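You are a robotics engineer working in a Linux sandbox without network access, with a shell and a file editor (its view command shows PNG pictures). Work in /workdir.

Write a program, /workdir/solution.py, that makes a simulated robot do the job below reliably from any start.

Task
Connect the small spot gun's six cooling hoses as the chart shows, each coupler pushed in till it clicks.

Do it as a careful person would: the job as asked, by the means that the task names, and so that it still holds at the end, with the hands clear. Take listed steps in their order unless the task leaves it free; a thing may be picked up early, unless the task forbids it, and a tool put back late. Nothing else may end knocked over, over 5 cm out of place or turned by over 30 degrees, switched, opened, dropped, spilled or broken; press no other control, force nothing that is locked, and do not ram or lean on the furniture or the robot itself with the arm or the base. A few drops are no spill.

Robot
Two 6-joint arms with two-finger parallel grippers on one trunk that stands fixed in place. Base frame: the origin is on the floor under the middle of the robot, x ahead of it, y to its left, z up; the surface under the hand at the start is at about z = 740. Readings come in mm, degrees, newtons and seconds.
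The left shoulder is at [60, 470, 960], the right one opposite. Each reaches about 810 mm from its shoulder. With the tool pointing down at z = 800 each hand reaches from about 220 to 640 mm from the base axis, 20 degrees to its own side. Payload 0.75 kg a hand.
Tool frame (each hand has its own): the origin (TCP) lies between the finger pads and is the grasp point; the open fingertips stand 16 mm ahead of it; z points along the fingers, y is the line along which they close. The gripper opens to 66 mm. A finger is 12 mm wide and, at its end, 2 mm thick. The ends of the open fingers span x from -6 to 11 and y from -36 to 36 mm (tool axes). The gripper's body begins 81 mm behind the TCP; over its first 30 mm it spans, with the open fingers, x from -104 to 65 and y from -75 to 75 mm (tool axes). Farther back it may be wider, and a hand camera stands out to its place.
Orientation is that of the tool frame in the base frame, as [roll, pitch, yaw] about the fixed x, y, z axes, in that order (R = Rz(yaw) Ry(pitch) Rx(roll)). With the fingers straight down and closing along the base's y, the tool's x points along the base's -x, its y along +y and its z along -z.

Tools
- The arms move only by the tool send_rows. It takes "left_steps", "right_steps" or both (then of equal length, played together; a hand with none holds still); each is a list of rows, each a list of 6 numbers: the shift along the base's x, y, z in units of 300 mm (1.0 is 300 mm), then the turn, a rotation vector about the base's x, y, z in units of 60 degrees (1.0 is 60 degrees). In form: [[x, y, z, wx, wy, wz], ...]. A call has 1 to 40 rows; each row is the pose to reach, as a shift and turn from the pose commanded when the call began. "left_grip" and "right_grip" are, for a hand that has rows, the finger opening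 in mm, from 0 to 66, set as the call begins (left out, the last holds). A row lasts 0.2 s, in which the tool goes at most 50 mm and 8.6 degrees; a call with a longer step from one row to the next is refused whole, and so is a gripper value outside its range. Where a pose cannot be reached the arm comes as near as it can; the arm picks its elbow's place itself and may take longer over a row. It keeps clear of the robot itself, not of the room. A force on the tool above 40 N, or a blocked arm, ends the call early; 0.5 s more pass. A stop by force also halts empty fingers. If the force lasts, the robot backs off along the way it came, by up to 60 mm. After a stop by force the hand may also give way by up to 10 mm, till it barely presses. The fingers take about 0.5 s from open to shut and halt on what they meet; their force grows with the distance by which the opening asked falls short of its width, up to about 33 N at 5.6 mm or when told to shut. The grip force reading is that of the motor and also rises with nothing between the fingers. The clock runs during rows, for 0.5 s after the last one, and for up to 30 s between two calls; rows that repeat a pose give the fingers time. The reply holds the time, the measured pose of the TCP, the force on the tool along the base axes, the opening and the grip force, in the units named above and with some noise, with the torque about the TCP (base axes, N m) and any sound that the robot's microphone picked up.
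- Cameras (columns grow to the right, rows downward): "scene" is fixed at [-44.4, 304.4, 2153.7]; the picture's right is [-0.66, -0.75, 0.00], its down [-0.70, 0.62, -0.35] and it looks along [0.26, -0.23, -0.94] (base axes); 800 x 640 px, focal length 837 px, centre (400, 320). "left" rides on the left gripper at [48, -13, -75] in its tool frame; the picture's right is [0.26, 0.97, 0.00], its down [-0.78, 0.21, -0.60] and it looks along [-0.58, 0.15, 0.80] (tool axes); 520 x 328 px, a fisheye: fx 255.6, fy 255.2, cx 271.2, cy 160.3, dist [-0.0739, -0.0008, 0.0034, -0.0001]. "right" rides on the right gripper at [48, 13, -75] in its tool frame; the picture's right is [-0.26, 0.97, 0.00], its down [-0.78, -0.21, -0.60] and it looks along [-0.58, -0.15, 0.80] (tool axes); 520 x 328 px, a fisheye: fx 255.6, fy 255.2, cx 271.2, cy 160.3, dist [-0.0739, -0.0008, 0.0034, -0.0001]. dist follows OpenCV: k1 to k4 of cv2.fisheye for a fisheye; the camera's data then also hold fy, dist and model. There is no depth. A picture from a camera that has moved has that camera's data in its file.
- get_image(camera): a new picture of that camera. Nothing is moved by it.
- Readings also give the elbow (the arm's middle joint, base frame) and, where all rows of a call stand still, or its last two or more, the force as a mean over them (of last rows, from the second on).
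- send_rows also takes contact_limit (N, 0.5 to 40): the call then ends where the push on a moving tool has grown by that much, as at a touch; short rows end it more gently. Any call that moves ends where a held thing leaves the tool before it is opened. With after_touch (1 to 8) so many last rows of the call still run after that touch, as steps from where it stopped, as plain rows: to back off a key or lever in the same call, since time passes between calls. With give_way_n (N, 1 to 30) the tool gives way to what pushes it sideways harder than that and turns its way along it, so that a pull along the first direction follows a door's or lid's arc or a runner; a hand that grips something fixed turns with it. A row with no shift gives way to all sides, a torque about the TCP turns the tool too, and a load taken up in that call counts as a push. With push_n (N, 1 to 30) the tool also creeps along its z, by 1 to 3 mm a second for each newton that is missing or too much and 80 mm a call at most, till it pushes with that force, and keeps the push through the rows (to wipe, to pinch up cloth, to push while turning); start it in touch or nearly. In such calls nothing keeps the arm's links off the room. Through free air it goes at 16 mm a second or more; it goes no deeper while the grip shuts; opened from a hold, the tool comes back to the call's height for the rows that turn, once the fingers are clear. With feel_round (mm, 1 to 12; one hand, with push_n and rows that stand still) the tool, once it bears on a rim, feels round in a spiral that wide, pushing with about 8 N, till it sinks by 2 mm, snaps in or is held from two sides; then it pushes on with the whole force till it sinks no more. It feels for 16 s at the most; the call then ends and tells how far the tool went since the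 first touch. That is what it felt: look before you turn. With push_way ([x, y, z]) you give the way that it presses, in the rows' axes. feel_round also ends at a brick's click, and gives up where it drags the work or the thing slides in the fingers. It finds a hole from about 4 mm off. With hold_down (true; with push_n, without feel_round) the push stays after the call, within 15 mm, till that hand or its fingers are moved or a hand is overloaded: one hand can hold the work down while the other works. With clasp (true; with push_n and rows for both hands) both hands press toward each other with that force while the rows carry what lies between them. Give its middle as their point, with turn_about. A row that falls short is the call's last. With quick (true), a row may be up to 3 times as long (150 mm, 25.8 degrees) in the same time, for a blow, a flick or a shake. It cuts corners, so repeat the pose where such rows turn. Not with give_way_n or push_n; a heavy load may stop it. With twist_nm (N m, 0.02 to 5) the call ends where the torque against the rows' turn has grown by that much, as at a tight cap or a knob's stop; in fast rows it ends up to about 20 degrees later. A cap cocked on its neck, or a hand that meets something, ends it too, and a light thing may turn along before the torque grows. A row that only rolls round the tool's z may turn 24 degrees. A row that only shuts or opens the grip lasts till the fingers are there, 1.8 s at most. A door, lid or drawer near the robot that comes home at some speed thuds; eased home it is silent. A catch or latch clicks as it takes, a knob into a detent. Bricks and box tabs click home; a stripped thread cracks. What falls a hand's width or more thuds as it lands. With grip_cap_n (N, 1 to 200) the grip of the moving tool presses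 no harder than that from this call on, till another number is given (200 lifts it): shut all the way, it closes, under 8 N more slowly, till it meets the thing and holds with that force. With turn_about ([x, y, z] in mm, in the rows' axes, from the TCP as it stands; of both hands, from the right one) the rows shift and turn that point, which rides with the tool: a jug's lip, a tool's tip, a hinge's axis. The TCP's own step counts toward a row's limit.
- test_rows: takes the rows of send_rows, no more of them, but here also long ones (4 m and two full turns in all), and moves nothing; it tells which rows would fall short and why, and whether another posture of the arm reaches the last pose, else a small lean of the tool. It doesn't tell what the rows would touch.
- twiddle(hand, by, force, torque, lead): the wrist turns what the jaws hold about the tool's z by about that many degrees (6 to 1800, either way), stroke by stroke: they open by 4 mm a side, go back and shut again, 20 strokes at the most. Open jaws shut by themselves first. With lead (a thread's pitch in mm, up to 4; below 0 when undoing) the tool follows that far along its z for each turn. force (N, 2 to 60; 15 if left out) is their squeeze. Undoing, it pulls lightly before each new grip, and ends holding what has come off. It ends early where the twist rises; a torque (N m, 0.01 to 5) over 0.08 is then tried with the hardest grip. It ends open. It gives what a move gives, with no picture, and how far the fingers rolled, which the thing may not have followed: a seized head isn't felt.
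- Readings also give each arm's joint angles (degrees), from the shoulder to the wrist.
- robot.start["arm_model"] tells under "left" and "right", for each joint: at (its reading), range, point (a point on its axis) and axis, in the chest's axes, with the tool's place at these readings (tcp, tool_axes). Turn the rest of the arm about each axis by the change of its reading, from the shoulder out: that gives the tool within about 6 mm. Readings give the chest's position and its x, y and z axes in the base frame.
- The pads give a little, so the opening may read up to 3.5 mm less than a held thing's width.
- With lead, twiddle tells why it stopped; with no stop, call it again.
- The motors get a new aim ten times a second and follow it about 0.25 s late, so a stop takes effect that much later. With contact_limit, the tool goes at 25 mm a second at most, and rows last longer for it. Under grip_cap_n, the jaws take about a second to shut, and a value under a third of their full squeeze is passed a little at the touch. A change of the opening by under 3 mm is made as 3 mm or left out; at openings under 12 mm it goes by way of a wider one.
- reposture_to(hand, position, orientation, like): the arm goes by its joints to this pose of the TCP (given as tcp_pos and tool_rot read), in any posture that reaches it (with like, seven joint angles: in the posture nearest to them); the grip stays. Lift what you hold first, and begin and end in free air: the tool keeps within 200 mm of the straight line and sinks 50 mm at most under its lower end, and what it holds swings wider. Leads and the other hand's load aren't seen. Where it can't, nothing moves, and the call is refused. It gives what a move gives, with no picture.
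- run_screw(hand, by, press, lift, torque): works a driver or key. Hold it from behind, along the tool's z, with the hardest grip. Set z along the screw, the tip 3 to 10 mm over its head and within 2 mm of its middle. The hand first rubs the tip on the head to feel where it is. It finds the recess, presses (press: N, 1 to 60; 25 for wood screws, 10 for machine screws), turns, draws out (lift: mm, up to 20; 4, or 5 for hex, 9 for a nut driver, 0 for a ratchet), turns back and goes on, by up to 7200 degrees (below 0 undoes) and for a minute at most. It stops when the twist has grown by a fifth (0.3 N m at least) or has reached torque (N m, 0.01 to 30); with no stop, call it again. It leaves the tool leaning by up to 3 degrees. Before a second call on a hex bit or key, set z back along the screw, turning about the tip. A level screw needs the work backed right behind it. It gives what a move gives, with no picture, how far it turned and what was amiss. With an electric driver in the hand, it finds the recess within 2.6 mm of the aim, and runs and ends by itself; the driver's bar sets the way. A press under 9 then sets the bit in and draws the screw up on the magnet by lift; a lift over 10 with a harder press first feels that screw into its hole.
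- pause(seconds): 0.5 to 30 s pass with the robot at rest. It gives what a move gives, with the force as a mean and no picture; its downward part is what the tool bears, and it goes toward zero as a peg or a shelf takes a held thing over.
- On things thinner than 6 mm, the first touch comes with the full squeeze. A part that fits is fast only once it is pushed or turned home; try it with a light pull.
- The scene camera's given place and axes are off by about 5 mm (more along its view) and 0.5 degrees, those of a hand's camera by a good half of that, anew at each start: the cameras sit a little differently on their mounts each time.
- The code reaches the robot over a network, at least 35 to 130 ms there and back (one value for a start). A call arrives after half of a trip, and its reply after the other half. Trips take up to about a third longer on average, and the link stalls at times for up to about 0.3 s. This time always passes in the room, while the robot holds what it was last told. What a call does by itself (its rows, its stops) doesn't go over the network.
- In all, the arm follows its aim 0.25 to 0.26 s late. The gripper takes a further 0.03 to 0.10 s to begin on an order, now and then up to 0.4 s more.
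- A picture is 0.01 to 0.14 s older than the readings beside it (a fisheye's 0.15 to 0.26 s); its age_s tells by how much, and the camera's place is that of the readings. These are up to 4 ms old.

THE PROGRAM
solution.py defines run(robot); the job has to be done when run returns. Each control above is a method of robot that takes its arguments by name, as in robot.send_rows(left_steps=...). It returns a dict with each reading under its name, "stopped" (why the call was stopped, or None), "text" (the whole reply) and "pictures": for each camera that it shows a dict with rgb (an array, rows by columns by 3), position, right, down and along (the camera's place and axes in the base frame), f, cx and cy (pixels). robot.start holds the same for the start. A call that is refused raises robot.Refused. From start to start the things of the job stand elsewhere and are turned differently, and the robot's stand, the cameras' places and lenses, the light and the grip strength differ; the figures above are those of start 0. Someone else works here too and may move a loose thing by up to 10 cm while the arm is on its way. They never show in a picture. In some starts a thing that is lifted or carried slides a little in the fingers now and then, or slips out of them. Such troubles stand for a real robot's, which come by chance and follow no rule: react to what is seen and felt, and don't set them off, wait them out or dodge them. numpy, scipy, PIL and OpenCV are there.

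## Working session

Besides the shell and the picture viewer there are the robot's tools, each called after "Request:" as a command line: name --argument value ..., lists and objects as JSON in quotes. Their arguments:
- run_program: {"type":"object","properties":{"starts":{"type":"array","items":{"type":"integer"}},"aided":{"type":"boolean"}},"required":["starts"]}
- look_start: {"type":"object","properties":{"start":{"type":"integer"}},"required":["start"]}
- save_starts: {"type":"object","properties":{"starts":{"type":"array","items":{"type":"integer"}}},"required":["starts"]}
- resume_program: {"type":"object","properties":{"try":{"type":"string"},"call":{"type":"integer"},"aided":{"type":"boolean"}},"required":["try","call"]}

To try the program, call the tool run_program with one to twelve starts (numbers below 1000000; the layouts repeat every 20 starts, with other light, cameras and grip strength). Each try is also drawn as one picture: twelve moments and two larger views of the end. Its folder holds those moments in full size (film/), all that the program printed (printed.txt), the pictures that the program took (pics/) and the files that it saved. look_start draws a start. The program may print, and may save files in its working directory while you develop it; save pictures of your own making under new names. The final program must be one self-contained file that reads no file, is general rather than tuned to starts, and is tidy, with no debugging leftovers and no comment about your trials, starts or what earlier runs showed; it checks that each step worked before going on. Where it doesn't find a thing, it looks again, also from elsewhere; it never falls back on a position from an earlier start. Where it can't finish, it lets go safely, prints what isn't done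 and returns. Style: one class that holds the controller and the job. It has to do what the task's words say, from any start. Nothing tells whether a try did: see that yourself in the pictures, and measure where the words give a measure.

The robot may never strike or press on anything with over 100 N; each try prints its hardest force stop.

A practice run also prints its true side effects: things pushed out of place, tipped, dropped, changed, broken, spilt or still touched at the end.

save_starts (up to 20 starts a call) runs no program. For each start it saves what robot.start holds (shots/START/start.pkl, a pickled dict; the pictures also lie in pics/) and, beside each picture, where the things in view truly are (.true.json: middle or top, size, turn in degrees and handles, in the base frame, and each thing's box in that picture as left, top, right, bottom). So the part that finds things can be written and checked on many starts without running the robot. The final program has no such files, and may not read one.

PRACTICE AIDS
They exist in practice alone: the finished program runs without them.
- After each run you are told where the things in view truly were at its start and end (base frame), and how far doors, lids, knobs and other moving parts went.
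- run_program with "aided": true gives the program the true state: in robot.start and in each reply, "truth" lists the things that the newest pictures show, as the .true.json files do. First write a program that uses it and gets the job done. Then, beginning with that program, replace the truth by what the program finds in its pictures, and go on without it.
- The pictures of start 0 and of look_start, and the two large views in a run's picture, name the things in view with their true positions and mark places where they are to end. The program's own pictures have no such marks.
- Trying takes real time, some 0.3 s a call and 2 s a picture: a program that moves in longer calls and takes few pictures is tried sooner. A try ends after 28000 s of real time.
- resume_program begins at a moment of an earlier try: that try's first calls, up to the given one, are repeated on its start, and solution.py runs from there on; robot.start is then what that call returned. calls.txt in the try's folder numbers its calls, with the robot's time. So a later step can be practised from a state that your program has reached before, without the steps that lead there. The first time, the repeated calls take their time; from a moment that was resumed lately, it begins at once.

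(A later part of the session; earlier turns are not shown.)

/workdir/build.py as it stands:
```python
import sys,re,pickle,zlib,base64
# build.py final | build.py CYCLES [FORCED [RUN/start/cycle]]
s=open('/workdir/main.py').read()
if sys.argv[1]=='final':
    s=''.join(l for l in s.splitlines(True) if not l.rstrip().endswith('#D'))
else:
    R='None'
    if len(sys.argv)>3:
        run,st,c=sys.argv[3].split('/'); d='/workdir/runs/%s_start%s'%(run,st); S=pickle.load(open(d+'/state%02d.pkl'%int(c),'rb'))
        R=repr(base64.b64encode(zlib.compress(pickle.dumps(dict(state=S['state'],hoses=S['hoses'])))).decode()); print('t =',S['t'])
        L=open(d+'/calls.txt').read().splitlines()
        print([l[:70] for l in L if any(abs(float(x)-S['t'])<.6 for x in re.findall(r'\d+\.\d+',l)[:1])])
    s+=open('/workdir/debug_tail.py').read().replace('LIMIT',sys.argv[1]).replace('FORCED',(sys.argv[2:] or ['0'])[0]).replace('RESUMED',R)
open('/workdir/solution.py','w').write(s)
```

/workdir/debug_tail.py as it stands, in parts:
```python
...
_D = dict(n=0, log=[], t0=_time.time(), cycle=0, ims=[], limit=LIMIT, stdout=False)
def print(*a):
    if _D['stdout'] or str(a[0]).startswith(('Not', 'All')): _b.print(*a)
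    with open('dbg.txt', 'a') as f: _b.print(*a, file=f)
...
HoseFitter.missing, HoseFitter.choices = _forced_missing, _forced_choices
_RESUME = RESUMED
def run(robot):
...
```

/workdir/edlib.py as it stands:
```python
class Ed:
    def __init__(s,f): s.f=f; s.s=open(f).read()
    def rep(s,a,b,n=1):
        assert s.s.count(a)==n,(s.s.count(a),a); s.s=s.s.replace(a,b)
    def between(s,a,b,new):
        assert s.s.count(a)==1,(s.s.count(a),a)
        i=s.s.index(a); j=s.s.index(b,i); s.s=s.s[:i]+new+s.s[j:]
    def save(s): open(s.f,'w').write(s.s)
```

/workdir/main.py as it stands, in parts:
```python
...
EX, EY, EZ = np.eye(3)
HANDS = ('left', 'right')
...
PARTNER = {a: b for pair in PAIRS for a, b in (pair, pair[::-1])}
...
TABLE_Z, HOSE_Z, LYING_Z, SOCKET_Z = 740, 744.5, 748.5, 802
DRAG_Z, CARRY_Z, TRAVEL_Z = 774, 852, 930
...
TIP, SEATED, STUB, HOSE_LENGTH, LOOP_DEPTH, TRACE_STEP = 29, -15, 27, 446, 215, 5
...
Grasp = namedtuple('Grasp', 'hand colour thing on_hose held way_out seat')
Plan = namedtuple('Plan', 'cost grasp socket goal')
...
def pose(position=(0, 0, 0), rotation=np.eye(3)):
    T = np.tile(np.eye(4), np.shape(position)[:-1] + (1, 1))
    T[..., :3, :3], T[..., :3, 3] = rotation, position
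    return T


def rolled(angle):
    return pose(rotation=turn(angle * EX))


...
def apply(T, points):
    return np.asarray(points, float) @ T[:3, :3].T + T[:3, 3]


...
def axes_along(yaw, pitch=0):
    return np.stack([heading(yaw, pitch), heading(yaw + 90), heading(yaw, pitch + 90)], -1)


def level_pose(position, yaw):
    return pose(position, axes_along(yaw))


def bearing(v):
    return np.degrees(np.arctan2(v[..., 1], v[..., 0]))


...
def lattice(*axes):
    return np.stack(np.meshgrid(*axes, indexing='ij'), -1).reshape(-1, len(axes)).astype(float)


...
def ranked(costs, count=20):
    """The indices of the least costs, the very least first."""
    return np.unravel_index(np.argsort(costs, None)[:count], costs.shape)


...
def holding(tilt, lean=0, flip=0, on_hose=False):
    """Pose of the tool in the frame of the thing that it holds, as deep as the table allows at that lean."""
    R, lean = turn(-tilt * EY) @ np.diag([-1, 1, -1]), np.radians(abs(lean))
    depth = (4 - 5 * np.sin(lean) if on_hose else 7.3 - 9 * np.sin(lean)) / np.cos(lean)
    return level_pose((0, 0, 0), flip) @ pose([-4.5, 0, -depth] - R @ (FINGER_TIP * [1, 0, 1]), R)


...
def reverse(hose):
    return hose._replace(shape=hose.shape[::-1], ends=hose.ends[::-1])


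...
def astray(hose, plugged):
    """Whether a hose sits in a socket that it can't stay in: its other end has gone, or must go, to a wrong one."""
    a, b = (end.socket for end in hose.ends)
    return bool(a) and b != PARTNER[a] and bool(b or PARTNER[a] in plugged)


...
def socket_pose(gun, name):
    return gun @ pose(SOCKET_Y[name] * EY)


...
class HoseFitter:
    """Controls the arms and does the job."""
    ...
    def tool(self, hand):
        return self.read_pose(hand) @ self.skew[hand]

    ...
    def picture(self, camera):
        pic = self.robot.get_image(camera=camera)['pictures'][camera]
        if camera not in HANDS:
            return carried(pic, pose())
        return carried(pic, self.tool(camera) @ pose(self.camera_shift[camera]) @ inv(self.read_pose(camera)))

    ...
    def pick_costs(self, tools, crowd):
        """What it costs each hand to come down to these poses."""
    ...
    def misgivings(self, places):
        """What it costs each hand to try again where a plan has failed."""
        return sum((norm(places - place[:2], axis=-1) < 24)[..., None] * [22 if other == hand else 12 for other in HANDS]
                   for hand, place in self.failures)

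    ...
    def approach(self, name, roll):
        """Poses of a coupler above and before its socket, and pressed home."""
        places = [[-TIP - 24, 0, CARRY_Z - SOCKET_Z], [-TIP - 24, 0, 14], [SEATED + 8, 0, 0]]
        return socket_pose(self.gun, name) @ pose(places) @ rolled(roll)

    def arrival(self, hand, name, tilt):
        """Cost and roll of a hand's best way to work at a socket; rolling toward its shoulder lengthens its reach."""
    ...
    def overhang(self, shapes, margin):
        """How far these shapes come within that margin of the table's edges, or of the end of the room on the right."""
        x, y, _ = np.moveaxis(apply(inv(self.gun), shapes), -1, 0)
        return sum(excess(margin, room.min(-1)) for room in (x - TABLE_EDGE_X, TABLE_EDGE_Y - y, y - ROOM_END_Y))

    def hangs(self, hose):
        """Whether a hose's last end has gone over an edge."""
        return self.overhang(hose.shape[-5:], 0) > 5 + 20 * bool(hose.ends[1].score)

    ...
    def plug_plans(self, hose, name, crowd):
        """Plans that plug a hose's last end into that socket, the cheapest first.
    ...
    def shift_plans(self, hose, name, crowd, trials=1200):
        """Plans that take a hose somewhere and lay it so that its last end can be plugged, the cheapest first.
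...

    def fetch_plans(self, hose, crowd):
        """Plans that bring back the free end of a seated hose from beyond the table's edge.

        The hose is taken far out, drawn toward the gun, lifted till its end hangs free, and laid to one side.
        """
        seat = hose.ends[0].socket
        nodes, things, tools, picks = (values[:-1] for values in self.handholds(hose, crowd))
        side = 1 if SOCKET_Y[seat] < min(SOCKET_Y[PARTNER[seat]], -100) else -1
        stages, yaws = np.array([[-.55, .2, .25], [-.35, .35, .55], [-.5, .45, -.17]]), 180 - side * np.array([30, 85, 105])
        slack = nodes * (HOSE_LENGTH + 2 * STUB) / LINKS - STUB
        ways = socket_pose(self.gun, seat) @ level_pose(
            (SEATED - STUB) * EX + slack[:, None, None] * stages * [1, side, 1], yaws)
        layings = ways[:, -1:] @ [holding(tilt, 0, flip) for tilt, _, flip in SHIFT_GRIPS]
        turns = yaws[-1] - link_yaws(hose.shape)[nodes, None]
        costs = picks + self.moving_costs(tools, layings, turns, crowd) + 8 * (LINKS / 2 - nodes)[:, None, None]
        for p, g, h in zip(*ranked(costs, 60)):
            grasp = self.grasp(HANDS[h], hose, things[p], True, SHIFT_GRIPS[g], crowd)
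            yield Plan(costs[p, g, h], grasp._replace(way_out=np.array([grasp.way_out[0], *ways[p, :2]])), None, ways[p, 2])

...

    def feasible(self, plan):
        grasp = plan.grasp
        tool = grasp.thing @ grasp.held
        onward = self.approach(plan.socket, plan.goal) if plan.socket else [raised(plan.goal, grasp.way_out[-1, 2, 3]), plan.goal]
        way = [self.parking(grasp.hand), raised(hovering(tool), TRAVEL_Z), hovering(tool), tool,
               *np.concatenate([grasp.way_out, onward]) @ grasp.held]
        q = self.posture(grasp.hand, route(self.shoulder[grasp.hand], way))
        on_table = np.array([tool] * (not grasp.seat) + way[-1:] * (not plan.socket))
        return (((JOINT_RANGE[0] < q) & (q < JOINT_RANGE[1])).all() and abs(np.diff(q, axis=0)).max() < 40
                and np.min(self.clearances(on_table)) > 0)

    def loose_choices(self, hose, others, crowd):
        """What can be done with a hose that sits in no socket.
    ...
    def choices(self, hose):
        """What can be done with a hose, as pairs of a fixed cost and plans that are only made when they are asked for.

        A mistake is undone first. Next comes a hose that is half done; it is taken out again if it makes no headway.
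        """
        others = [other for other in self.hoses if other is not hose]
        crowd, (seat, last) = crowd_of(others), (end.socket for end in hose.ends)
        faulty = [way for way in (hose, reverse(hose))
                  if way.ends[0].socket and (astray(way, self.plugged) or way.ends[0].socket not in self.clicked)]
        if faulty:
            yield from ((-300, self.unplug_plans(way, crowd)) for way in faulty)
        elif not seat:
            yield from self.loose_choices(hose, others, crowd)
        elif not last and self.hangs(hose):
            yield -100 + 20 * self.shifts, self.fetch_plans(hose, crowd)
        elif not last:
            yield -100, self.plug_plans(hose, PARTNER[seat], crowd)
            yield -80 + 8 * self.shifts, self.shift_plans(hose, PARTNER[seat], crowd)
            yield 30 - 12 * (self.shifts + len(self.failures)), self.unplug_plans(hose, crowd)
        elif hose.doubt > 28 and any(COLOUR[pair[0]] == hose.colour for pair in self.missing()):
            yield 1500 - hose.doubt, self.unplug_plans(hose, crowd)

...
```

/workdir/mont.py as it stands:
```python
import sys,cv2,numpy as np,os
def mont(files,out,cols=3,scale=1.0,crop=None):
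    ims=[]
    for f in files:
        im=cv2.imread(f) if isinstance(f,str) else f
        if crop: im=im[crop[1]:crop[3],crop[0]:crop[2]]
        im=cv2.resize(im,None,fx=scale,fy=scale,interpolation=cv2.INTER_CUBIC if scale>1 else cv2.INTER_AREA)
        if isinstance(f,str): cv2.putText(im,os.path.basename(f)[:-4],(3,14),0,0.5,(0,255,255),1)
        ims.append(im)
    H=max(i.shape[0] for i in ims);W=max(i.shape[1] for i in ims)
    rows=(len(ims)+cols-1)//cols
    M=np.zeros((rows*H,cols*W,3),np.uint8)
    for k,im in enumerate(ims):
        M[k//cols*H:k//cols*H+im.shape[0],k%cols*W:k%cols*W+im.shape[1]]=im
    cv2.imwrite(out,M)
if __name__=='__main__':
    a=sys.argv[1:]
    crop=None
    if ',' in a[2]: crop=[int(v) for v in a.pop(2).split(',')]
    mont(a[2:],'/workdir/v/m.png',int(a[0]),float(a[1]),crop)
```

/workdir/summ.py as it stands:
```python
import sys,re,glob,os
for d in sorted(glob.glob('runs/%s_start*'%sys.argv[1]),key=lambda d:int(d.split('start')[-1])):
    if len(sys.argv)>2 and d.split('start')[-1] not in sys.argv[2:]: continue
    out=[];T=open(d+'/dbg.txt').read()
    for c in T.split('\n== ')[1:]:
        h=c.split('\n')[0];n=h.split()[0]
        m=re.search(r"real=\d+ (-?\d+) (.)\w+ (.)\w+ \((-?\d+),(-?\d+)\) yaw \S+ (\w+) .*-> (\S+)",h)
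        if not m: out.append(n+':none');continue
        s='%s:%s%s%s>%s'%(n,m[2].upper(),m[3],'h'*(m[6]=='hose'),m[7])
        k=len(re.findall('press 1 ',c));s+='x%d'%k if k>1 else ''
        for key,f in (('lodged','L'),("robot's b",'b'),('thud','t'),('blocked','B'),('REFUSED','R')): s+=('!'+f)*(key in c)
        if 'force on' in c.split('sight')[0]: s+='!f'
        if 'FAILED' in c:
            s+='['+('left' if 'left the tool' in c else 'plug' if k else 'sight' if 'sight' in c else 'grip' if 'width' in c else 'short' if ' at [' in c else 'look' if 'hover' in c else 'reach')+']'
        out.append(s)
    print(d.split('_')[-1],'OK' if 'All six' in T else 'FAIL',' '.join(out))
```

```bash
cd /workdir && python3 summ.py 027; grep -v '^    option\|^   at\|^   tip\|^   press' runs/027_start44/dbg.txt | cut -c1-220 | head -90; python3 mont.py 4 0.48 runs/027_start44/top{01,02,03,04,05,06,07,08,09,10,11,12}.jpg
```

```text
start44 FAIL 1:Rrh>~ 2:Rrh>~!f 3:Rrh>~!f 4:Rrh>~!f 5:Rrh>~!f 6:Rrh>~[grip] 7:Rrh>~!t 8:Rrh>~[look] 9:Rrh>~[look] 10:Rrh>~[look] 11:Rrh>~[look] 12:Rrh>~[grip] 13:Rrh>~
  blue [-87, -74, -70, -67] [['C', '2', 11], [((218, 228), 0.83), ((260, -266), 0.79), 7], [((238, 372), 0.85), ((264, -123), 0.6), 6]]
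  red [-103, -31, -20, 31] [['5', 'D', 8], ['4', 'B', 8], ['6', ((-11, -28), 0.0), 16]]
== 1 t=634 real=7 -73 right red (261,-64) yaw 171 hose tilt 0 lean 0 flip -> ~ (346,-163) yaw -76
  hover: reg [-0.7 -2.4 -9.6] 0.88 fit [-0.7 -1.8 20.9] [0.  0.3 2.9] clear 0.83
  near: fit [-0.7 -2.1 20.7] [0.  0.4 1.6] 0.89
  width 5.4 15.1
  blue [-90, -75, -74, -71] [['C', '2', 11], [((238, 372), 0.85), ((265, -122), 0.71), 4], [((218, 228), 0.83), ((260, -266), 0.78), 7]]
  red [-95, -23, -20, -7] [['4', 'B', 8], ['5', 'D', 10], ['6', ((8, -214), 0.0), 17]]
== 2 t=669 real=69 -51 right red (292,-121) yaw -162 hose tilt 0 lean 0 flip -> ~ (358,-152) yaw -76
  hover: reg [-2.7  3.6 -9.6] 0.86 fit [-2.9  4.1 28.8] [-0.   0.1 -1.6] clear 0.83
  near: fit [-2.7  3.4 30.4] [-0.   0.1 -3.7] 0.92
  width 5.1 15.0
   !! 690.1 right ['stopped in row 7 (right hand): the force on the tool passed its limit at 40 N (the re']
  blue [-89, -75, -73, -70] [['C', '2', 11], [((238, 372), 0.84), ((266, -124), 0.71), 5], [((218, 228), 0.84), ((262, -266), 0.79), 8]]
  red [-101, -21, -20, 56] [['4', 'B', 7], ['5', 'D', 10], ['6', ((8, -212), 0.0), 16]]
== 3 t=702 real=132 -32 right red (293,-125) yaw -159 hose tilt 0 lean 0 flip -> ~ (358,-152) yaw -76
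  hover: reg [-2.7  5.6 -9.6] 0.81 fit [-3.6  7.8 34.4] [-0.   1.1  1.6] clear 0.83
  near: fit [-3.2  6.9 34.9] [-0.   1.2 -0.8] 0.97
  width 5.4 15.0
   !! 723.5 right ['stopped in row 6 (right hand): the force on the tool passed its limit at 40 N (the re']
  blue [-90, -75, -73, -72] [['C', '2', 11], [((238, 372), 0.85), ((265, -122), 0.7), 4], [((218, 228), 0.84), ((262, -266), 0.79), 8]]
  red [-100, -21, -19, -10] [['4', 'B', 8], ['5', 'D', 10], ['6', ((6, -208), 0.0), 16]]
== 4 t=736 real=190 -14 right red (292,-122) yaw -158 hose tilt 0 lean 0 flip -> ~ (358,-152) yaw -76
  hover: reg [-2.7  3.6 -9.6] 0.81 fit [-4.1  7.  41.7] [0.  2.7 2.5] clear 0.89
  near: fit [-4.3  7.4 41.9] [-0.   2.8  0.7] 0.97
  width 5.4 15.7
   !! 758.6 right ['stopped in row 7 (right hand): the force on the tool passed its limit at 40 N (the re']
  blue [-89, -74, -73, -71] [['C', '2', 12], [((238, 372), 0.84), ((264, -122), 0.7), 4], [((218, 228), 0.84), ((262, -266), 0.79), 8]]
  red [-100, -21, -19, -12] [['4', 'B', 7], ['5', 'D', 10], ['6', ((3, -197), 0.0), 17]]
== 5 t=771 real=255 9 right red (292,-122) yaw -156 hose tilt 0 lean 0 flip -> ~ (358,-152) yaw -76
  hover: reg [-2.7  5.6 -9.6] 0.8 fit [-4.1  8.7 44.5] [0.  2.4 3.1] clear 0.97
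  near: fit [-4.9 10.2 44.7] [-0.   2.5  1.2] 0.94
  width 5.0 15.2
   !! 792.2 right ['stopped in row 5 (right hand): the force on the tool passed its limit at 40 N (the re']
  blue [-89, -74, -73, -70] [['C', '2', 11], [((238, 372), 0.85), ((266, -124), 0.69), 5], [((218, 228), 0.84), ((262, -266), 0.79), 8]]
  red [-101, -22, -20, 56] [['4', 'B', 7], ['5', 'D', 10], ['6', ((7, -209), 0.0), 16]]
== 6 t=805 real=320 29 right red (293,-125) yaw -157 hose tilt 0 lean 0 flip -> ~ (358,-152) yaw -76
  hover: reg [-2.7  3.6 -9.6] 0.75 fit [-5.3  9.7 27.5] [-0.  -0.4  9.2] clear 0.86
  near: fit [-8.9 15.3 24.9] [-0.  -0.4 15.3] 0.81
  width 0.0 21.4
  FAILED
  blue [-91, -75, -74, -72] [['C', '2', 11], [((238, 372), 0.85), ((264, -125), 0.78), 5], [((218, 228), 0.84), ((262, -266), 0.79), 8]]
  red [-97, -30, -29, -22] [['4', 'B', 7], ['5', 'D', 10], ['6', ((-8, -142), 0.0), 16]]
== 7 t=827 real=358 33 right red (264,-109) yaw -163 hose tilt 0 lean 12 flip -> ~ (346,-163) yaw -76
  hover: reg [ 3.3 -4.4 -9.6] 0.95 fit [-0.3  7.4 44.4] [-0.   0.8 -4.5] clear 0.75
  near: fit [-0.3  7.3 44.8] [-0.   0.9 -6.2] 0.93
  width 4.8 15.7
   !! 851.7 right ['heard: thud']
   !! 853.1 right ['heard: thud']
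  blue [-35, -22, -15, 18] [['C', '2', 12], [((238, 372), 0.85), ((265, -125), 0.64), 5]]
  red [-96, -20, -16, 61] [['4', 'B', 8], ['5', 'D', 10], ['6', ((3, -191), 0.0), 16]]
== 8 t=862 real=416 39 right red (248,-146) yaw -160 hose tilt 0 lean -12 flip -> ~ (333,-174) yaw -76
  hover: reg [-6.7  7.6 -9.6] 0.67 fit [-7.7 10.2 -9.1] [ 0.  -0.   2.4] clear 0.42
  near: fit [-7.6 10.  -9. ] [-0.   0.   2.3] 0.0
  FAILED
  blue [-35, -22, -16, 18] [['C', '2', 12], [((238, 372), 0.84), ((266, -123), 0.7), 6]]
  red [-101, -23, -19, -12] [['4', 'B', 7], ['5', 'D', 9], ['6', ((1, -186), 0.0), 17]]
== 9 t=878 real=448 61 right red (245,-135) yaw -164 hose tilt 0 lean -12 flip -> ~ (333,-174) yaw -76
  hover: reg [ 3.3 -8.4 -9.6] 0.53 fit [-2.2 10.8  9.7] [-0.  -0.9 11.1] clear 0.5
  near: fit [-1.5  9.6  9.7] [ 0.  -0.9 10.5] 0.04
  FAILED
  blue [-33, -21, -16, 19] [['C', '2', 12], [((238, 372), 0.84), ((266, -124), 0.66), 7]]
  red [-100, -25, -21, -20] [['4', 'B', 7], ['5', 'D', 10], ['6', ((-2, -177), 0.0), 17]]
== 10 t=894 real=471 75 right red (267,-122) yaw -162 hose tilt 0 lean 0 flip -> ~ (346,-163) yaw -76
  hover: reg [-0.7  7.6 -9.6] 0.73 fit [-1.9 11.2 -9.1] [-0.   0.  -1.4] clear 0.47
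  near: fit [-2.1 12.  -9.2] [-0.  -0.  -0.3] 0.12
  FAILED
  blue [-22, 58, 91, 135] [['C', '2', 11], [((239, 378), 0.86), ((256, -117), 0.0), 12]]
  red [-95, -31, -29, -21] [['4', 'B', 7], ['5', 'D', 9], ['6', ((-6, -149), 0.0), 18]]
== 11 t=912 real=499 72 right red (312,-95) yaw -164 hose tilt 20 lean 0 flip -> ~ (371,-141) yaw -76
  hover: reg [-8.7  1.6 -9.6] 0.37 fit [-8.7  1.6 -9.6] [-0.  0.  0.] clear 0.0
  FAILED
  blue [-34, -21, -16, 18] [['C', '2', 12], [((239, 378), 0.86), ((256, -118), 0.65), 7]]
  red [-96, -32, -29, -21] [['4', 'B', 8], ['5', 'D', 9], ['6', ((-4, -169), 0.0), 17]]
== 12 t=927 real=517 76 right red (264,-110) yaw -162 hose tilt 0 lean 12 flip -> ~ (346,-163) yaw -76
  hover: reg [ 3.3 -4.4 -9.6] 0.92 fit [-0.1  6.3 40.7] [-0.   0.7 -3.7] clear 0.69
  near: fit [-0.1  6.3 41.6] [-0.   0.7 -4.6] 0.86
  width 4.6 15.7
  FAILED
  blue [-35, -22, -17, 17] [['C', '2', 11], [((239, 378), 0.86), ((256, -117), 0.66), 6]]
  red [-100, -35, -29, -20] [['4', 'B', 8], ['5', 'D', 9], ['6', ((-4, -164), 0.0), 18]]
== 13 t=949 real=540 81 right red (288,-102) yaw -159 hose tilt 0 lean -35 flip -> ~ (358,-152) yaw -76
```

View /workdir/v/m.png

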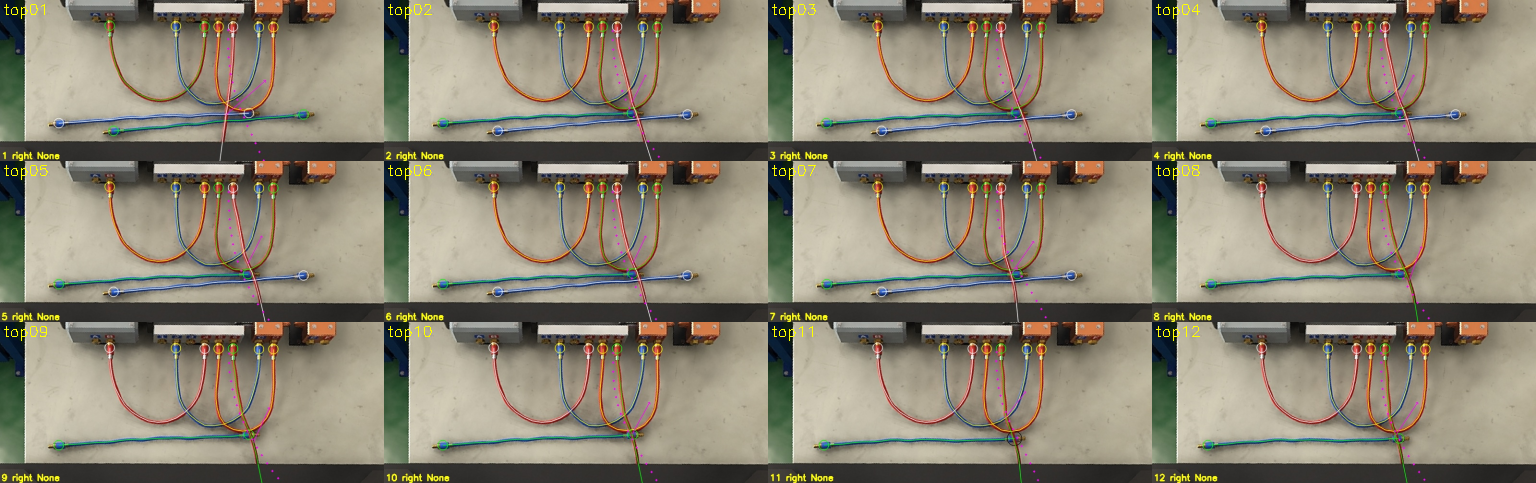

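```bash
cd /workdir && cat t40.py; python3 t40.py 027 44 1 2 7; ls runs/027_start44/film runs/027_start44/pics | head -40
```

```text
# tool path and forces in given cycles
from dev2 import *
np.set_printoptions(precision=0,suppress=True,linewidth=200)
d='runs/%s_start%s'%tuple(sys.argv[1:3]); L=pickle.load(open(d+'/log.pkl','rb'))['log']
for c in map(int,sys.argv[3:]):
    rows=[x for x in L if x[0]==c]; k=[i for i,x in enumerate(rows) if x[4][x[1]+'_width']<20 and x[4][x[1]+'_finger_force']>5]
    print(c,' | '.join('%s%s F%s'%(np.array(r[h+'_tcp_pos']),'STOP'*bool(r['stopped']),np.array(r[h+'_ft_force'])) for _,h,cmd,_,r in [rows[i] for i in k]))
print([x[4]['text'] for x in L if x[0]==int(sys.argv[3]) and x[4]['stopped']][0][:700])
1 [262. -68. 774.] F[3. 5. 3.] | [ 371. -147.  925.] F[ 0.  2. -8.] | [ 346. -170.  916.] F[ 21.  18. -13.] | [ 342. -172.  796.] F[2. 2. 4.] | [ 344. -173.  780.] F[-3. -3.  6.]
2 [ 294. -118.  784.] F[-4. -6.  3.] | [ 380. -133.  918.] F[  0.  -0. -15.] | [ 362. -159.  896.]STOP F[-1. -2. -9.] | [ 374. -161.  796.] F[0. 2. 6.] | [ 376. -160.  784.] F[-2. -0.  5.]
7 [266. -98. 800.] F[-2. -1.  4.] | [ 377. -134.  953.] F[  4.   2. -20.] | [ 347. -169.  922.] F[ 24.  23. -16.] | [ 339. -171.  804.] F[2. 3. 5.] | [ 342. -174.  781.] F[-8. -7.  5.]
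runs/027_start44/film:
00_627s.png
01_634s.png
02_669s.png
03_702s.png
04_737s.png
05_805s.png
06_827s.png
07_878s.png
08_894s.png
09_912s.png
10_949s.png
11_949s.png

runs/027_start44/pics:
408_scene.json
408_scene.png
410_right.json
410_right.png
412_right.json
412_right.png
425_scene.json
425_scene.png
427_right.json
427_right.png
429_right.json
429_right.png
441_scene.json
441_scene.png
443_right.json
443_right.png
445_right.json
445_right.png
457_scene.json
457_scene.png
459_right.json
459_right.png
461_right.json
461_right.png
473_scene.jsonTraceback (most recent call last):
  File "/workdir/t40.py", line 8, in <module>
    print([x[4]['text'] for x in L if x[0]==int(sys.argv[3]) and x[4]['stopped']][0][:700])
          ~~~~~~~~~~~~~~~~~~~~~~~~~~~~~~~~~~~~~~~~~~~~~~~~~~~~~~~~~~~~~~~~~~~~~~~^^^
IndexError: list index out of range
```

View /workdir/runs/027_start44/film.png

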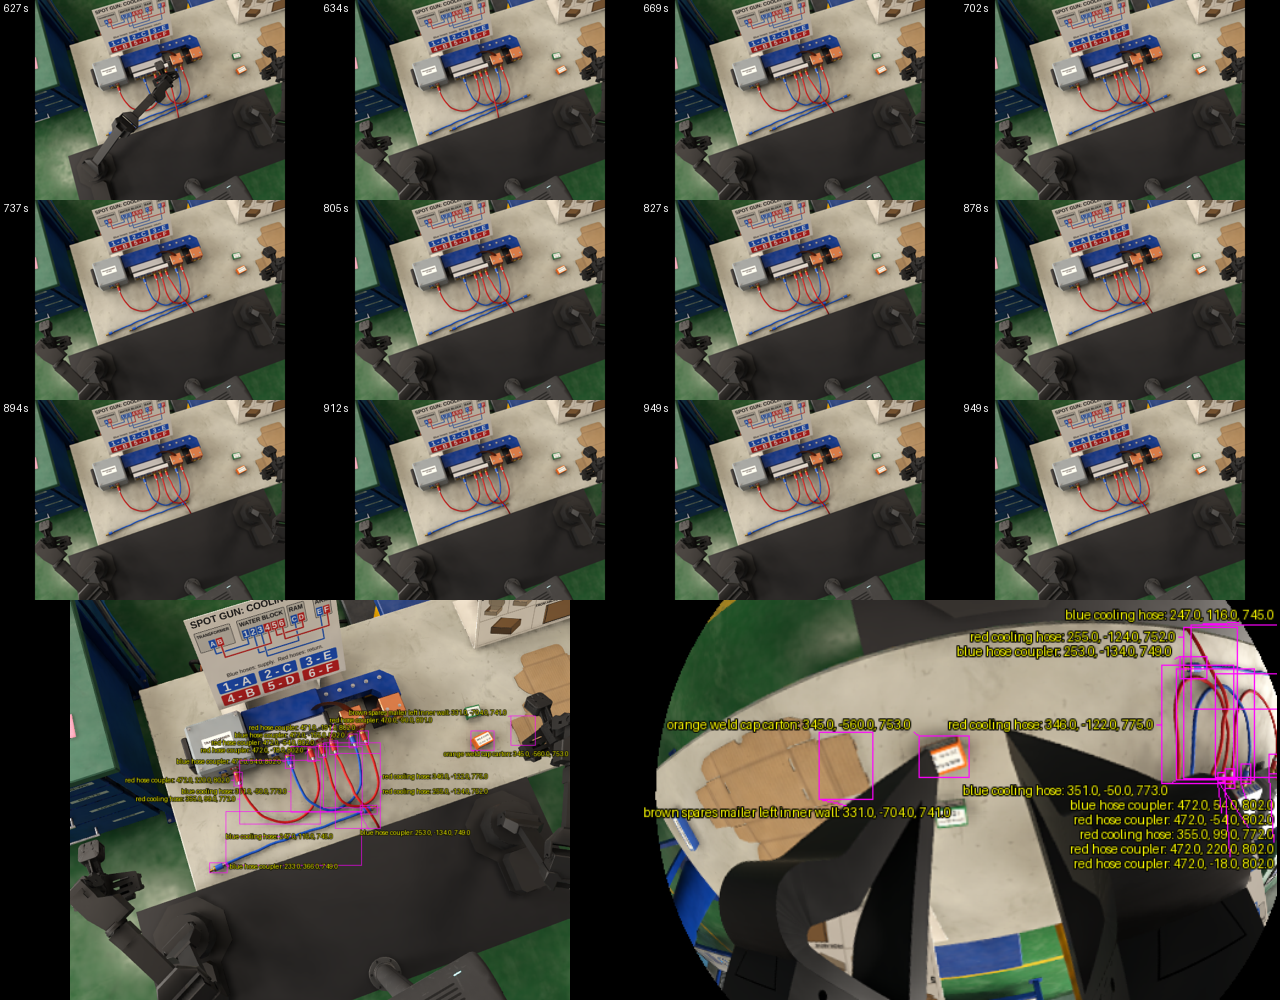

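```bash
cd /workdir && grep -n -i 'aloft\|SWING' main_025.py; awk '/^== 26 /,/^== 27 /' runs/025_start44/dbg.txt | cut -c1-200 | head -40; python3 t40.py 025 44 26 2>/dev/null | cut -c1-1500; python3 mont.py 4 0.48 runs/025_start44/top{26,27,28,32,33,34}.jpg runs/024_start25/top{17,18,19,20,21,22}.jpg; python3 summ.py 024 25
```

```text
37:DRAG_Z, CARRY_Z, SWING_Z, TRAVEL_Z = 774, 852, 905, 930
270:def dragged(hose, nodes, ways, released, aloft=False):
274:    aloft. Its state is the place of its first node and the angles of its links.
300:            grips = np.repeat([1, not (aloft and held), 0] / np.maximum(slid, .1) + [10 * anchored, 0, 10 * held], 2, 1)
1071:        places, aloft = np.r_[2:LINKS - 1, LINKS], bool(seat) and self.overhang(hose.shape[-5:]) > 25
1082:        start, moves = things[p, :3, 3], self.rng.normal(size=(trials, 3)) * [70, 80, 30] * (1 + .5 * aloft)
1087:        heights = np.where(places[p] == LINKS, CARRY_Z, SWING_Z if aloft else DRAG_Z)
1096:        shapes = dragged(hose, places[p[good]], ways, True, aloft)
== 26 t=984 real=1615 -73 right red (472,-75) yaw -0 end tilt 20 lean 0 -> 6~ (295,-374) yaw -50
  seat [ 3.1 -4.9  0.2] [ 0.  -0.5 -1. ] 77
  lodged [-7.7 -0.3 -2.2] 0.67
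   at [-0.1  1.8 -8.3] [2.7, 2.9, 5.2]
   at [ 1.1  1.2 -1.8] [1.5, 4.3, 5.1]
   at [ 1.7  0.6 -0.7] [-10.9, -11.6, 3.2]
  width 15.7 28.5
   !! 1001.2 right ['heard: pop']
   pull 13 [-13.6  -0.   -3. ] [-7.5, -9.7, -2.3] 15.7 
  blue [-100, -82, -81, -81] [['C', '2', 10], [((260, -266), 0.83), ((218, 228), 0.87), 4], [((238, 372), 0.85), ((265, -124), 0.81), 4]]
  red [-64, -51, -3, 36] [['4', 'B', 7], ['5', 'D', 10], [((266, -365), 0.92), ((-220, -270), 0.0), 46]]
    option 192 plug_ [ 265. -124.] 31 left blue (265,-124) yaw -88 end tilt 20 lean 0 -> 1 0
    option 192 plug_ [ 265. -124.] 26 right blue (265,-124) yaw -88 end tilt 20 lean -10 -> E 0
    option 192 plug_ [238. 372.] 22 left blue (238,372) yaw 94 end tilt 20 lean 20 -> A 0
    option 192 plug_ [238. 372.] 43 left blue (238,372) yaw 94 end tilt 28 lean 20 -> 3 0
    option 194 plug_ [218. 228.] 24 left blue (218,228) yaw 94 end tilt 12 lean 20 -> A 0
    option 194 plug_ [218. 228.] 10 left blue (218,228) yaw 94 end tilt 20 lean 20 -> 3 0
    option 194 plug_plans none
    option 194 plug_ [ 260. -266.] 13 right blue (260,-266) yaw -85 end tilt 20 lean -10 -> E 0
    option 203 plug_plans none
    option 203 plug_ [ 266. -365.] 218 right red (266,-365) yaw -31 end tilt 12 lean -10 -> F 0
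== 27 t=1020 real=1672 204 left blue (218,228) yaw 94 end tilt 20 lean 20 -> 3 0
26 [450. -73. 816.] F[-12. -11.   3.] | [436. -74. 816.] F[ -8. -10.  -2.] | [437. -76. 816.] F[1. 2. 1.] | [425. -77. 861.] F[ -2.  -1. -10.] | [ 287. -380.  872.] F[ 9.  8. -6.] | [ 285. -382.  773.] F[1. 3. 5.] | [ 289. -384.  759.] F[-9. -3. 13.]
start25 OK 1:Lr>5 2:Rr>D 3:Rr>F 4:Lr>6 5:Lb>3x2 6:Rb>E 7:Rb>C[left] 8:Lb>2 9:Rb>C 10:Lb>1 11:Lb>A 12:Lr>~ 13:Lr>~ 14:Lr>~ 15:Lr>~ 16:Lr>B 17:Lrh>~ 18:Lrh>~!f 19:Lrh>~[grip] 20:Lrh>~!f 21:Lrh>~!f[grip] 22:Lrh>~!f 23:Lrh>~ 24:Lrh>~[grip] 25:Lrh>~!f 26:Lrh>~[grip] 27:Lrh>~!f 28:Lrh>~[look] 29:Lrh>~[look] 30:Lrh>~[look] 31:Lrh>~!f 32:Lrh>~!f 33:Lrh>~[look] 34:Lrh>~[grip] 35:Lrh>~[look] 36:Lrh>~!f 37:Lrh>~ 38:Lr>4x2 39:Lb>3~!L 40:Lb>3
```

View /workdir/v/m.png

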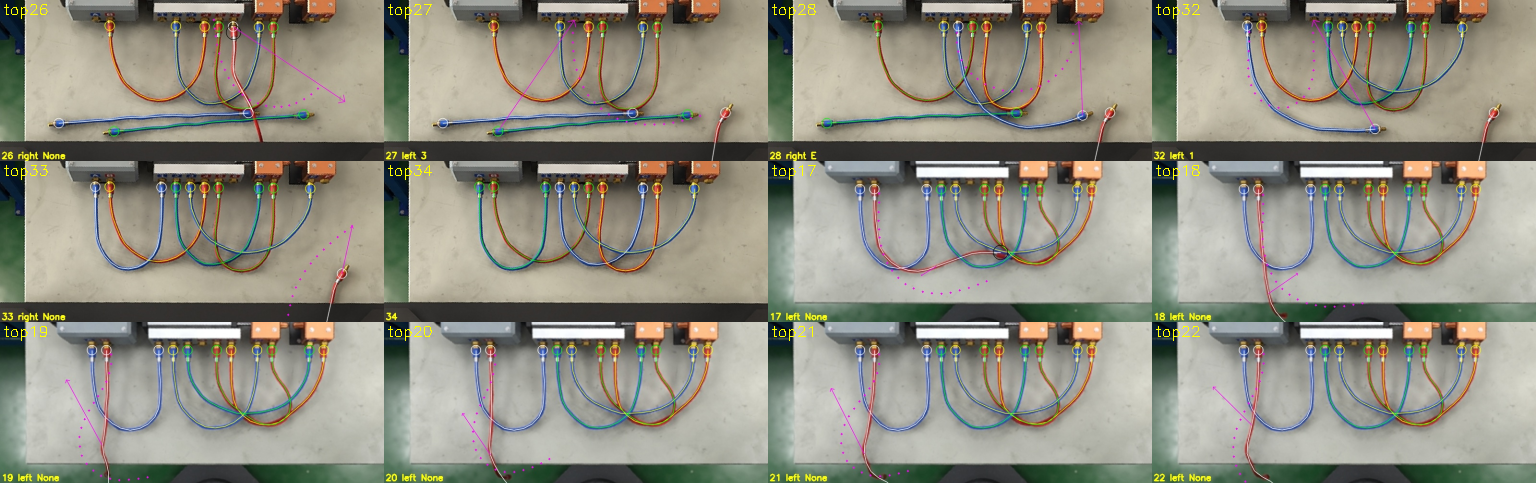

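```bash
cd /workdir && cp main.py main_026.py && python3 - <<'E'
from edlib import Ed
e=Ed('main.py')
e.between('    def fetch_plans(self, hose, crowd):','    def feasible(self, plan):','''    def extraction(self, hand, hose, onward=()):
        """Cost and grasp of pulling out a hose's first end, lifting it and leading it through further poses."""
        end = hose.ends[0]
        cost, roll = self.arrival(hand, end.socket, 20)
        way_out = np.array([*self.approach(end.socket, roll)[1::-1], *onward])
        return (cost + self.misgivings(end.pose[:2, 3]) * np.ones(2))[HANDS.index(hand)], Grasp(
            hand, hose.colour, end.pose @ rolled(roll), False, holding(20), way_out, end.socket)

    def unplug_plans(self, hose, crowd):
        """Plans that pull out a hose's first end and lay it down.

        It is laid so far off that a free second end is drawn along, or to its own side of a seated one, where it
        won't spring away.
        """
        end, other = hose.ends
        spots = apply(self.gun, lattice(np.arange(-230, -100, 40), np.arange(-480, 301, 30), [LYING_Z - SOCKET_Z]))
        away, side = (spots - other.pose[:3, 3])[:, :2], np.sign((end.pose - other.pose)[1, 3])
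        if other.socket:
            goals, misses = level_pose(spots, 70 * side), 2 * norm(away - (-125, 295 * side), axis=1)
        else:
            goals, misses = level_pose(spots, bearing(away).clip(-50, 50)), abs(norm(away, axis=1) - 1.25 * HOSE_LENGTH)
        layings = self.pick_costs(goals @ holding(20), crowd) + .15 * misses[:, None] + 8 * self.rng.random((len(spots), 2))
        efforts, grasps = zip(*(self.extraction(hand, hose) for hand in HANDS))
        costs = .5 * layings + efforts + 20 * bool(other.score)
        for g, h in zip(*ranked(costs)):
            yield Plan(costs[g, h], grasps[h], None, goals[g])

    def hoist_plans(self, hose, crowd):
        """Plans that bring a seated hose back from the table's edge.

        It is pulled out, raised till it hangs from the hand, and laid along the table from that hand's side.
        """
        spots = lattice((-190, -160, -130), np.arange(-260, 61, 20), [LYING_Z - SOCKET_Z])
        sides = np.array([1, -1])
        goals = self.gun @ level_pose(np.repeat(spots[:, None], 2, 1), -80 * sides)
        far_ends = goals[..., None, :3, 3] + (HOSE_LENGTH + 2 * STUB) * sides[:, None, None] * EY
        costs = (.5 * self.pick_costs(goals @ holding(20), crowd).diagonal(0, 1, 2) + self.overhang(far_ends, 90)
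                 + [self.extraction(hand, hose)[0] for hand in HANDS])
        top = socket_pose(self.gun, hose.ends[0].socket) @ pose([-70, 0, 340], axes_along(0, 40))
        for g, h in zip(*ranked(costs, 40)):
            arc = [goals[g, h] @ pose([-back, 0, up], axes_along(0, pitch))
                   for back, up, pitch in ((420, 470, 30), (150, 360, 25), (0, CARRY_Z - LYING_Z, 0))]
            yield Plan(costs[g, h], self.extraction(HANDS[h], hose, [top, *arc])[1], None, goals[g, h])

''')
e.rep('''        faulty = [way for way in (hose, reverse(hose))
                  if way.ends[0].socket and (astray(way, self.plugged) or way.ends[0].socket not in self.clicked)]
        if faulty:
            yield from ((-300, self.unplug_plans(way, crowd)) for way in faulty)
        elif not seat:
            yield from self.loose_choices(hose, others, crowd)
        elif not last and self.hangs(hose):
            yield -100 + 20 * self.shifts, self.fetch_plans(hose, crowd)
        elif not last:
            yield -100, self.plug_plans(hose, PARTNER[seat], crowd)
            yield -80 + 8 * self.shifts, self.shift_plans(hose, PARTNER[seat], crowd)
            yield 30 - 12 * (self.shifts + len(self.failures)), self.unplug_plans(hose, crowd)
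''','''        undoing = self.hoist_plans if not last and self.overhang(hose.shape, 12) > 0 else self.unplug_plans
        faulty = [way for way in (hose, reverse(hose))
                  if way.ends[0].socket and (astray(way, self.plugged) or way.ends[0].socket not in self.clicked)]
        if faulty:
            yield from ((-300, undoing(way, crowd)) for way in faulty)
        elif not seat:
            yield from self.loose_choices(hose, others, crowd)
        elif not last and self.hangs(hose):
            yield -100, undoing(hose, crowd)
        elif not last:
            yield -100, self.plug_plans(hose, PARTNER[seat], crowd)
            yield -80 + 8 * self.shifts, self.shift_plans(hose, PARTNER[seat], crowd)
            yield 30 - 12 * (self.shifts + len(self.failures)), undoing(hose, crowd)
''')
e.save()
E
cat plan_test.py; python3 plan_test.py 025 44/16 44/17; python3 plan_test.py 024 25/18 25/19
```

```text
# plan on saved states: plan_test.py RUN start/cycle ...
from dev2 import *
import time
m=load(debug=True); m._D['stdout']=True
for a in sys.argv[2:]:
    s,c=a.split('/'); st,H,pic=state(sys.argv[1],s,int(c),m); os.chdir('tmp')
    f=m.HoseFitter.__new__(m.HoseFitter); f.__dict__.update(st); f.clicked=set(f.clicked); f.hoses=H; f.reading={'t':0}
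    f.picture=lambda cam:dict(pic)
    print(a); t=time.time(); f.survey(); t1=time.time(); p=f.best_plan(); print('  ->',m._desc(p),'%.1f %.1f'%(t1-t,time.time()-t1)); os.chdir('..')
44/16
  blue [-85, -73, -68, -67] [['C', '2', 11], [((218, 228), 0.83), ((261, -266), 0.78), 7], [((238, 372), 0.85), ((265, -124), 0.59), 6]]
  red [-103, -31, -19, 31] [['5', 'D', 8], ['4', 'B', 8], ['6', ((-11, -28), 0.0), 15]]
    option -100 hoist [-11. -28.] 8 right red (472,-75) yaw -0 end tilt 20 lean 0 -> 6~ (299,146) yaw 80
  -> -92 right red (472,-75) yaw -0 end tilt 20 lean 0 -> 6~ (299,146) yaw 80 2.4 0.0
44/17
  blue [-86, -75, -68, -66] [['C', '2', 11], [((218, 228), 0.83), ((260, -266), 0.79), 7], [((238, 372), 0.85), ((266, -123), 0.57), 5]]
  red [-101, -20, -19, 56] [['4', 'B', 8], ['5', 'D', 10], ['6', ((9, -213), 0.0), 16]]
    option -100 hoist [   9. -213.] 6 right red (472,-75) yaw -0 end tilt 20 lean 0 -> 6~ (299,146) yaw 80
  -> -94 right red (472,-75) yaw -0 end tilt 20 lean 0 -> 6~ (299,146) yaw 80 2.4 0.0
25/18
  blue [-124, -1, 32, 33] [['3', 'E', 12], ['2', 'C', 13], ['1', 'A', 19]]
  red [-64, 5, 37, 94] [['F', '6', 18], ['5', 'D', 22], ['B', ((52, 217), 0.0), 21]]
    option -100 hoist [ 52. 217.] 9 left red (533,272) yaw 0 end tilt 20 lean 0 -> B~ (358,-98) yaw -80
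  -> -91 left red (533,272) yaw 0 end tilt 20 lean 0 -> B~ (358,-98) yaw -80 2.5 0.0
25/19
  blue [-124, 1, 33, 34] [['2', 'C', 13], ['3', 'E', 13], ['1', 'A', 19]]
  red [-62, 6, 39, 96] [['F', '6', 18], ['5', 'D', 22], ['B', ((61, 221), 0.0), 23]]
    option -100 hoist [ 61. 221.] 9 left red (533,272) yaw 0 end tilt 20 lean 0 -> B~ (358,-98) yaw -80
  -> -91 left red (533,272) yaw 0 end tilt 20 lean 0 -> B~ (358,-98) yaw -80 2.4 0.0
```

```bash
cd /workdir && python3 - <<'E'
s=open('debug_tail.py').read()
s=s.replace("_RESUME = RESUMED","""_go = HoseFitter.go
def _filmed_go(s, hand, *poses, **kw):
    if len(poses) < 6: return _go(s, hand, *poses, **kw)
    for k, T in enumerate(poses):
        ok = _go(s, hand, T, **kw); print('   way', s.tool(hand)[:3, 3], s.reading[hand + '_ft_force'], s.reading[hand + '_width'], ok)
        if k > 2: cv2.imwrite('way%02d_%d.jpg' % (_D['cycle'], k), s.picture('scene')['rgb'][150:520, 150:620, ::-1])
        if not ok: break
    return ok
_RESUME = RESUMED
if _RESUME: HoseFitter.go = _filmed_go""")
open('debug_tail.py','w').write(s)
E
python3 build.py 6 0 025/44/16
```

```text
t = 634.1
['361 634.1 s send_rows', '362 634.2 s get_image']
```

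Request:
resume_program --try "025_start44" --call 361

```text
start 44: the program ran to its end; ended at 904 s after 176 calls; force stops 6, the hardest at 40 N; side effects: gh red hose a is still touched; picture: runs/028_start44/film.png
truly, at the start (base frame, mm): blue cooling hose middle [238.0, -33.0, 745.0]; blue hose coupler middle [213.0, 216.0, 748.0], turned 6.0 degrees; blue hose coupler middle [263.0, -282.0, 748.0], turned 6.0 degrees; blue cooling hose middle [255.0, 111.0, 745.0]; blue hose coupler middle [232.0, 360.0, 748.0], turned 5.0 degrees; blue hose coupler middle [277.0, -139.0, 748.0], turned 5.0 degrees; blue cooling hose middle [351.0, -161.0, 745.0]; blue hose coupler middle [302.0, 84.0, 748.0], turned 8.0 degrees; blue hose coupler middle [404.0, -405.0, 748.0], turned 7.0 degrees; red cooling hose middle [372.0, -71.0, 747.0]; red hose coupler middle [431.0, 171.0, 748.0], turned -11.0 degrees; red hose coupler middle [301.0, -310.0, 749.0], turned 168.0 degrees; red cooling hose middle [352.0, 31.0, 748.0]; red hose coupler middle [314.0, 278.0, 748.0], turned 7.0 degrees; red hose coupler middle [400.0, -214.0, 749.0], turned -75.0 degrees; red cooling hose middle [464.0, 138.0, 745.0]
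truly, at the end (base frame, mm): blue cooling hose middle [362.0, -132.0, 787.0]; blue hose coupler middle [472.0, 18.0, 802.0], turned -89.0 degrees; blue hose coupler middle [472.0, -285.0, 802.0], turned -90.0 degrees; blue cooling hose middle [348.0, 173.0, 773.0]; blue hose coupler middle [472.0, 256.0, 802.0], turned -89.0 degrees; blue hose coupler middle [472.0, 90.0, 802.0], turned -90.0 degrees; blue cooling hose middle [351.0, -52.0, 773.0]; blue hose coupler middle [472.0, 54.0, 802.0], turned 84.0 degrees; blue hose coupler middle [472.0, -155.0, 802.0], turned -104.0 degrees; red cooling hose middle [346.0, -121.0, 775.0]; red hose coupler middle [472.0, -54.0, 802.0], turned -91.0 degrees; red hose coupler middle [471.0, -191.0, 802.0], turned -91.0 degrees; red hose coupler middle [179.0, 96.0, 757.0], turned -12.0 degrees; red cooling hose middle [355.0, 99.0, 771.0]; red hose coupler middle [472.0, 220.0, 802.0], turned -89.0 degrees; red hose coupler middle [472.0, -18.0, 802.0], turned -94.0 degrees
cycle limit
```

```bash
cd /workdir; python3 summ.py 028; awk '/^== 1 /,/^== 3 /' runs/028_start44/dbg.txt | cut -c1-200 | head -60; ls runs/028_start44/way*; python3 mont.py 4 0.8 runs/028_start44/way01_*.jpg runs/028_start44/top0{2,3,7}.jpg
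```

```text
start44 FAIL 1:Rr>6~!L!t!f 2:Lb>3x2 3:Rb>E 4:Lb>A 5:Lb>1 6:none 7:none
== 1 t=634 real=7 -92 right red (472,-75) yaw -0 end tilt 20 lean 0 -> 6~ (299,146) yaw 80
  seat [ 3.2 -4.8 -0.2] [-0.1 -0.4 -0.9] 73
  lodged [0.9 1.8 0.1] 0.64
   at [-0.5  0.7 -5.8] [-10.4, -14.0, 3.2]
   at [ 0.1  0.5 -1.1] [-4.5, -5.1, 3.2]
   at [-0.4  0.2 -0.9] [1.8, 3.2, 4.2]
  width 15.7 27.9
   !! 649.9 right ['stopped in row 2 (right hand): the force on the tool passed its limit at 40 N (the re']
   pull 13 [12.1  1.9  1.7] [-1.5, -2.5, -3.1] 15.7 STOP
   !! 651.1 right ['stopped in row 2 (right hand): the force on the tool passed its limit at 40 N (the re']
   pull 19 [10.8  1.7  1.7] [-2.8, -5.4, -2.4] 15.7 STOP
   !! 652.1 right ['heard: pop']
   pull 26 [-18.9  14.3  -7. ] [4.9, 7.2, -1.2] 15.7 
   way [436.  -73.  812.1] [10.7, 16.9, -6.8] 15.7 True
   way [427.1 -74.4 833.2] [11.3, 15.2, -5.9] 15.7 True
   way [422.8 -74.1 865.4] [0.4, -1.2, -8.0] 15.7 True
   way [ 405.6  -65.6 1149.9] [0.2, -1.4, -9.3] 15.7 True
   way [ 218.7 -271.4 1240.1] [-4.0, 2.5, -9.2] 15.7 True
   way [ 269.1   -3.8 1120. ] [-5.8, -11.9, -7.2] 15.7 True
   way [294.3 144.3 860.6] [-12.1, -30.7, -2.2] 15.7 True
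   !! 691.2 right ['heard: thud']
  blue [-91, -78, -74, -73] [['C', '2', 9], [((218, 228), 0.84), ((261, -266), 0.79), 6], [((238, 372), 0.86), ((264, -123), 0.62), 5]]
  red [-66, -19, 17, 52] [['5', 'D', 7], ['4', 'B', 8]]
    option 192 plug_ [ 264. -123.] 31 left blue (264,-123) yaw -87 end tilt 20 lean -10 -> 1 0
    option 192 plug_ [ 264. -123.] 26 right blue (264,-123) yaw -87 end tilt 20 lean -10 -> E 0
    option 192 plug_ [238. 372.] 22 left blue (238,372) yaw 94 end tilt 20 lean 20 -> A 0
    option 192 plug_ [238. 372.] 43 left blue (238,372) yaw 94 end tilt 28 lean 20 -> 3 0
    option 194 plug_plans none
    option 194 plug_ [ 261. -266.] 13 right blue (261,-266) yaw -85 end tilt 20 lean -10 -> E 0
    option 194 plug_ [218. 228.] 25 left blue (218,228) yaw 94 end tilt 12 lean 20 -> A 0
    option 194 plug_ [218. 228.] 10 left blue (218,228) yaw 94 end tilt 20 lean 20 -> 3 0
== 2 t=691 real=100 204 left blue (218,228) yaw 94 end tilt 20 lean 20 -> 3 0
  hover: reg [-1.  -9.7 -4.3] 0.79 fit [ -2.6 -10.9  -6.6] [-0.  -1.7  0.7] clear 0.75
  near: fit [ -4.1 -11.3  -5.6] [ 0.  -2.6  1. ] 0.8
   at [-0.5  0.3 -6.9] [1.7, -2.1, 3.8]
   at [-0.3 -0.2 -2.9] [3.2, -4.6, 4.7]
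   at [ 0.  -0.5 -1.1] [7.5, -6.9, 11.0]
  width 15.7 28.4
  sight: slip [-0.8 -0.1  0.4] [0.  1.4 0.4] 0.69 socket [ -3.  -18.7  -1.2] [ 0.  -0.  -0.9] 48 tip [-29.1  -1.9  18.6]
  sight: slip [-0.8 -0.4  0.3] [ 0.  -0.2  0.2] 0.66 socket [ -2.8 -18.5  -0.8] [ 0.1  0.  -0.5] 50 tip [-15.6   0.5  -0.2]
   tip [-13.3   1.   -0.4] [-12.7, 19.0, 0.3]
   tip [-10.1  -0.4  -0.5] [-13.6, 19.5, 1.1]
   tip [-8.1 -0.6  0.7] [-13.5, 19.5, 0.3]
   tip [-5.7 -0.4 -0.2] [-13.4, 19.1, 1.2]
   tip [-2.5 -0.6 -0.3] [-13.7, 18.2, 1.3]
   tip [0.4 0.1 0.3] [-2.3, 4.4, 1.9]
   press 1 [2.2 0.8 0.4] [-16.2, 20.2, 0.7]  
   press 4 [3.4 0.1 0.1] [-18.2, 21.8, 0.4]  
   press 8 [5.2 0.1 0. ] [-23.1, 23.2, 1.6]  
  sight: slip [-0.8 -0.4  0.3] [0.  1.4 0.1] 0.7 socket [ -4.1 -18.5  -0.8] [ 0.  -0.  -0.4] 52 tip [-21.9   0.5  -0.4]
  sight: slip [-1.2 -0.3  0.9] [0.  2.1 0.1] 0.67 socket [ -3.3 -18.7  -0.6] [-0.   0.  -0.6] 41 tip [-14.5   0.8   6.4]
   tip [-11.5  -1.7   4.5] [-11.9, 16.0, 3.1]
   tip [-7.8 -0.5  1.5] [1.5, -2.7, 4.4]
   tip [-6.6  0.9 -2.2] [-13.1, 19.8, 1.5]
   tip [-4.1 -0.4 -0.3] [-13.5, 19.3, 2.0]
   tip [-1.5  0.4  0.1] [-13.5, 19.7, 0.9]
   tip [-0.1 -0.7  0.3] [-15.0, 19.9, -0.1]
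   tip [ 2.8  0.1 -0.3] [-15.0, 19.2, 1.9]
   press 1 [ 4.   0.2 -0.4] [-16.8, 21.8, 2.4]  
   press 4 [ 4.8  0.2 -0.5] [-20.9, 23.2, 1.9]  
runs/028_start44/way01_3.jpg
runs/028_start44/way01_4.jpg
runs/028_start44/way01_5.jpg
runs/028_start44/way01_6.jpg
```

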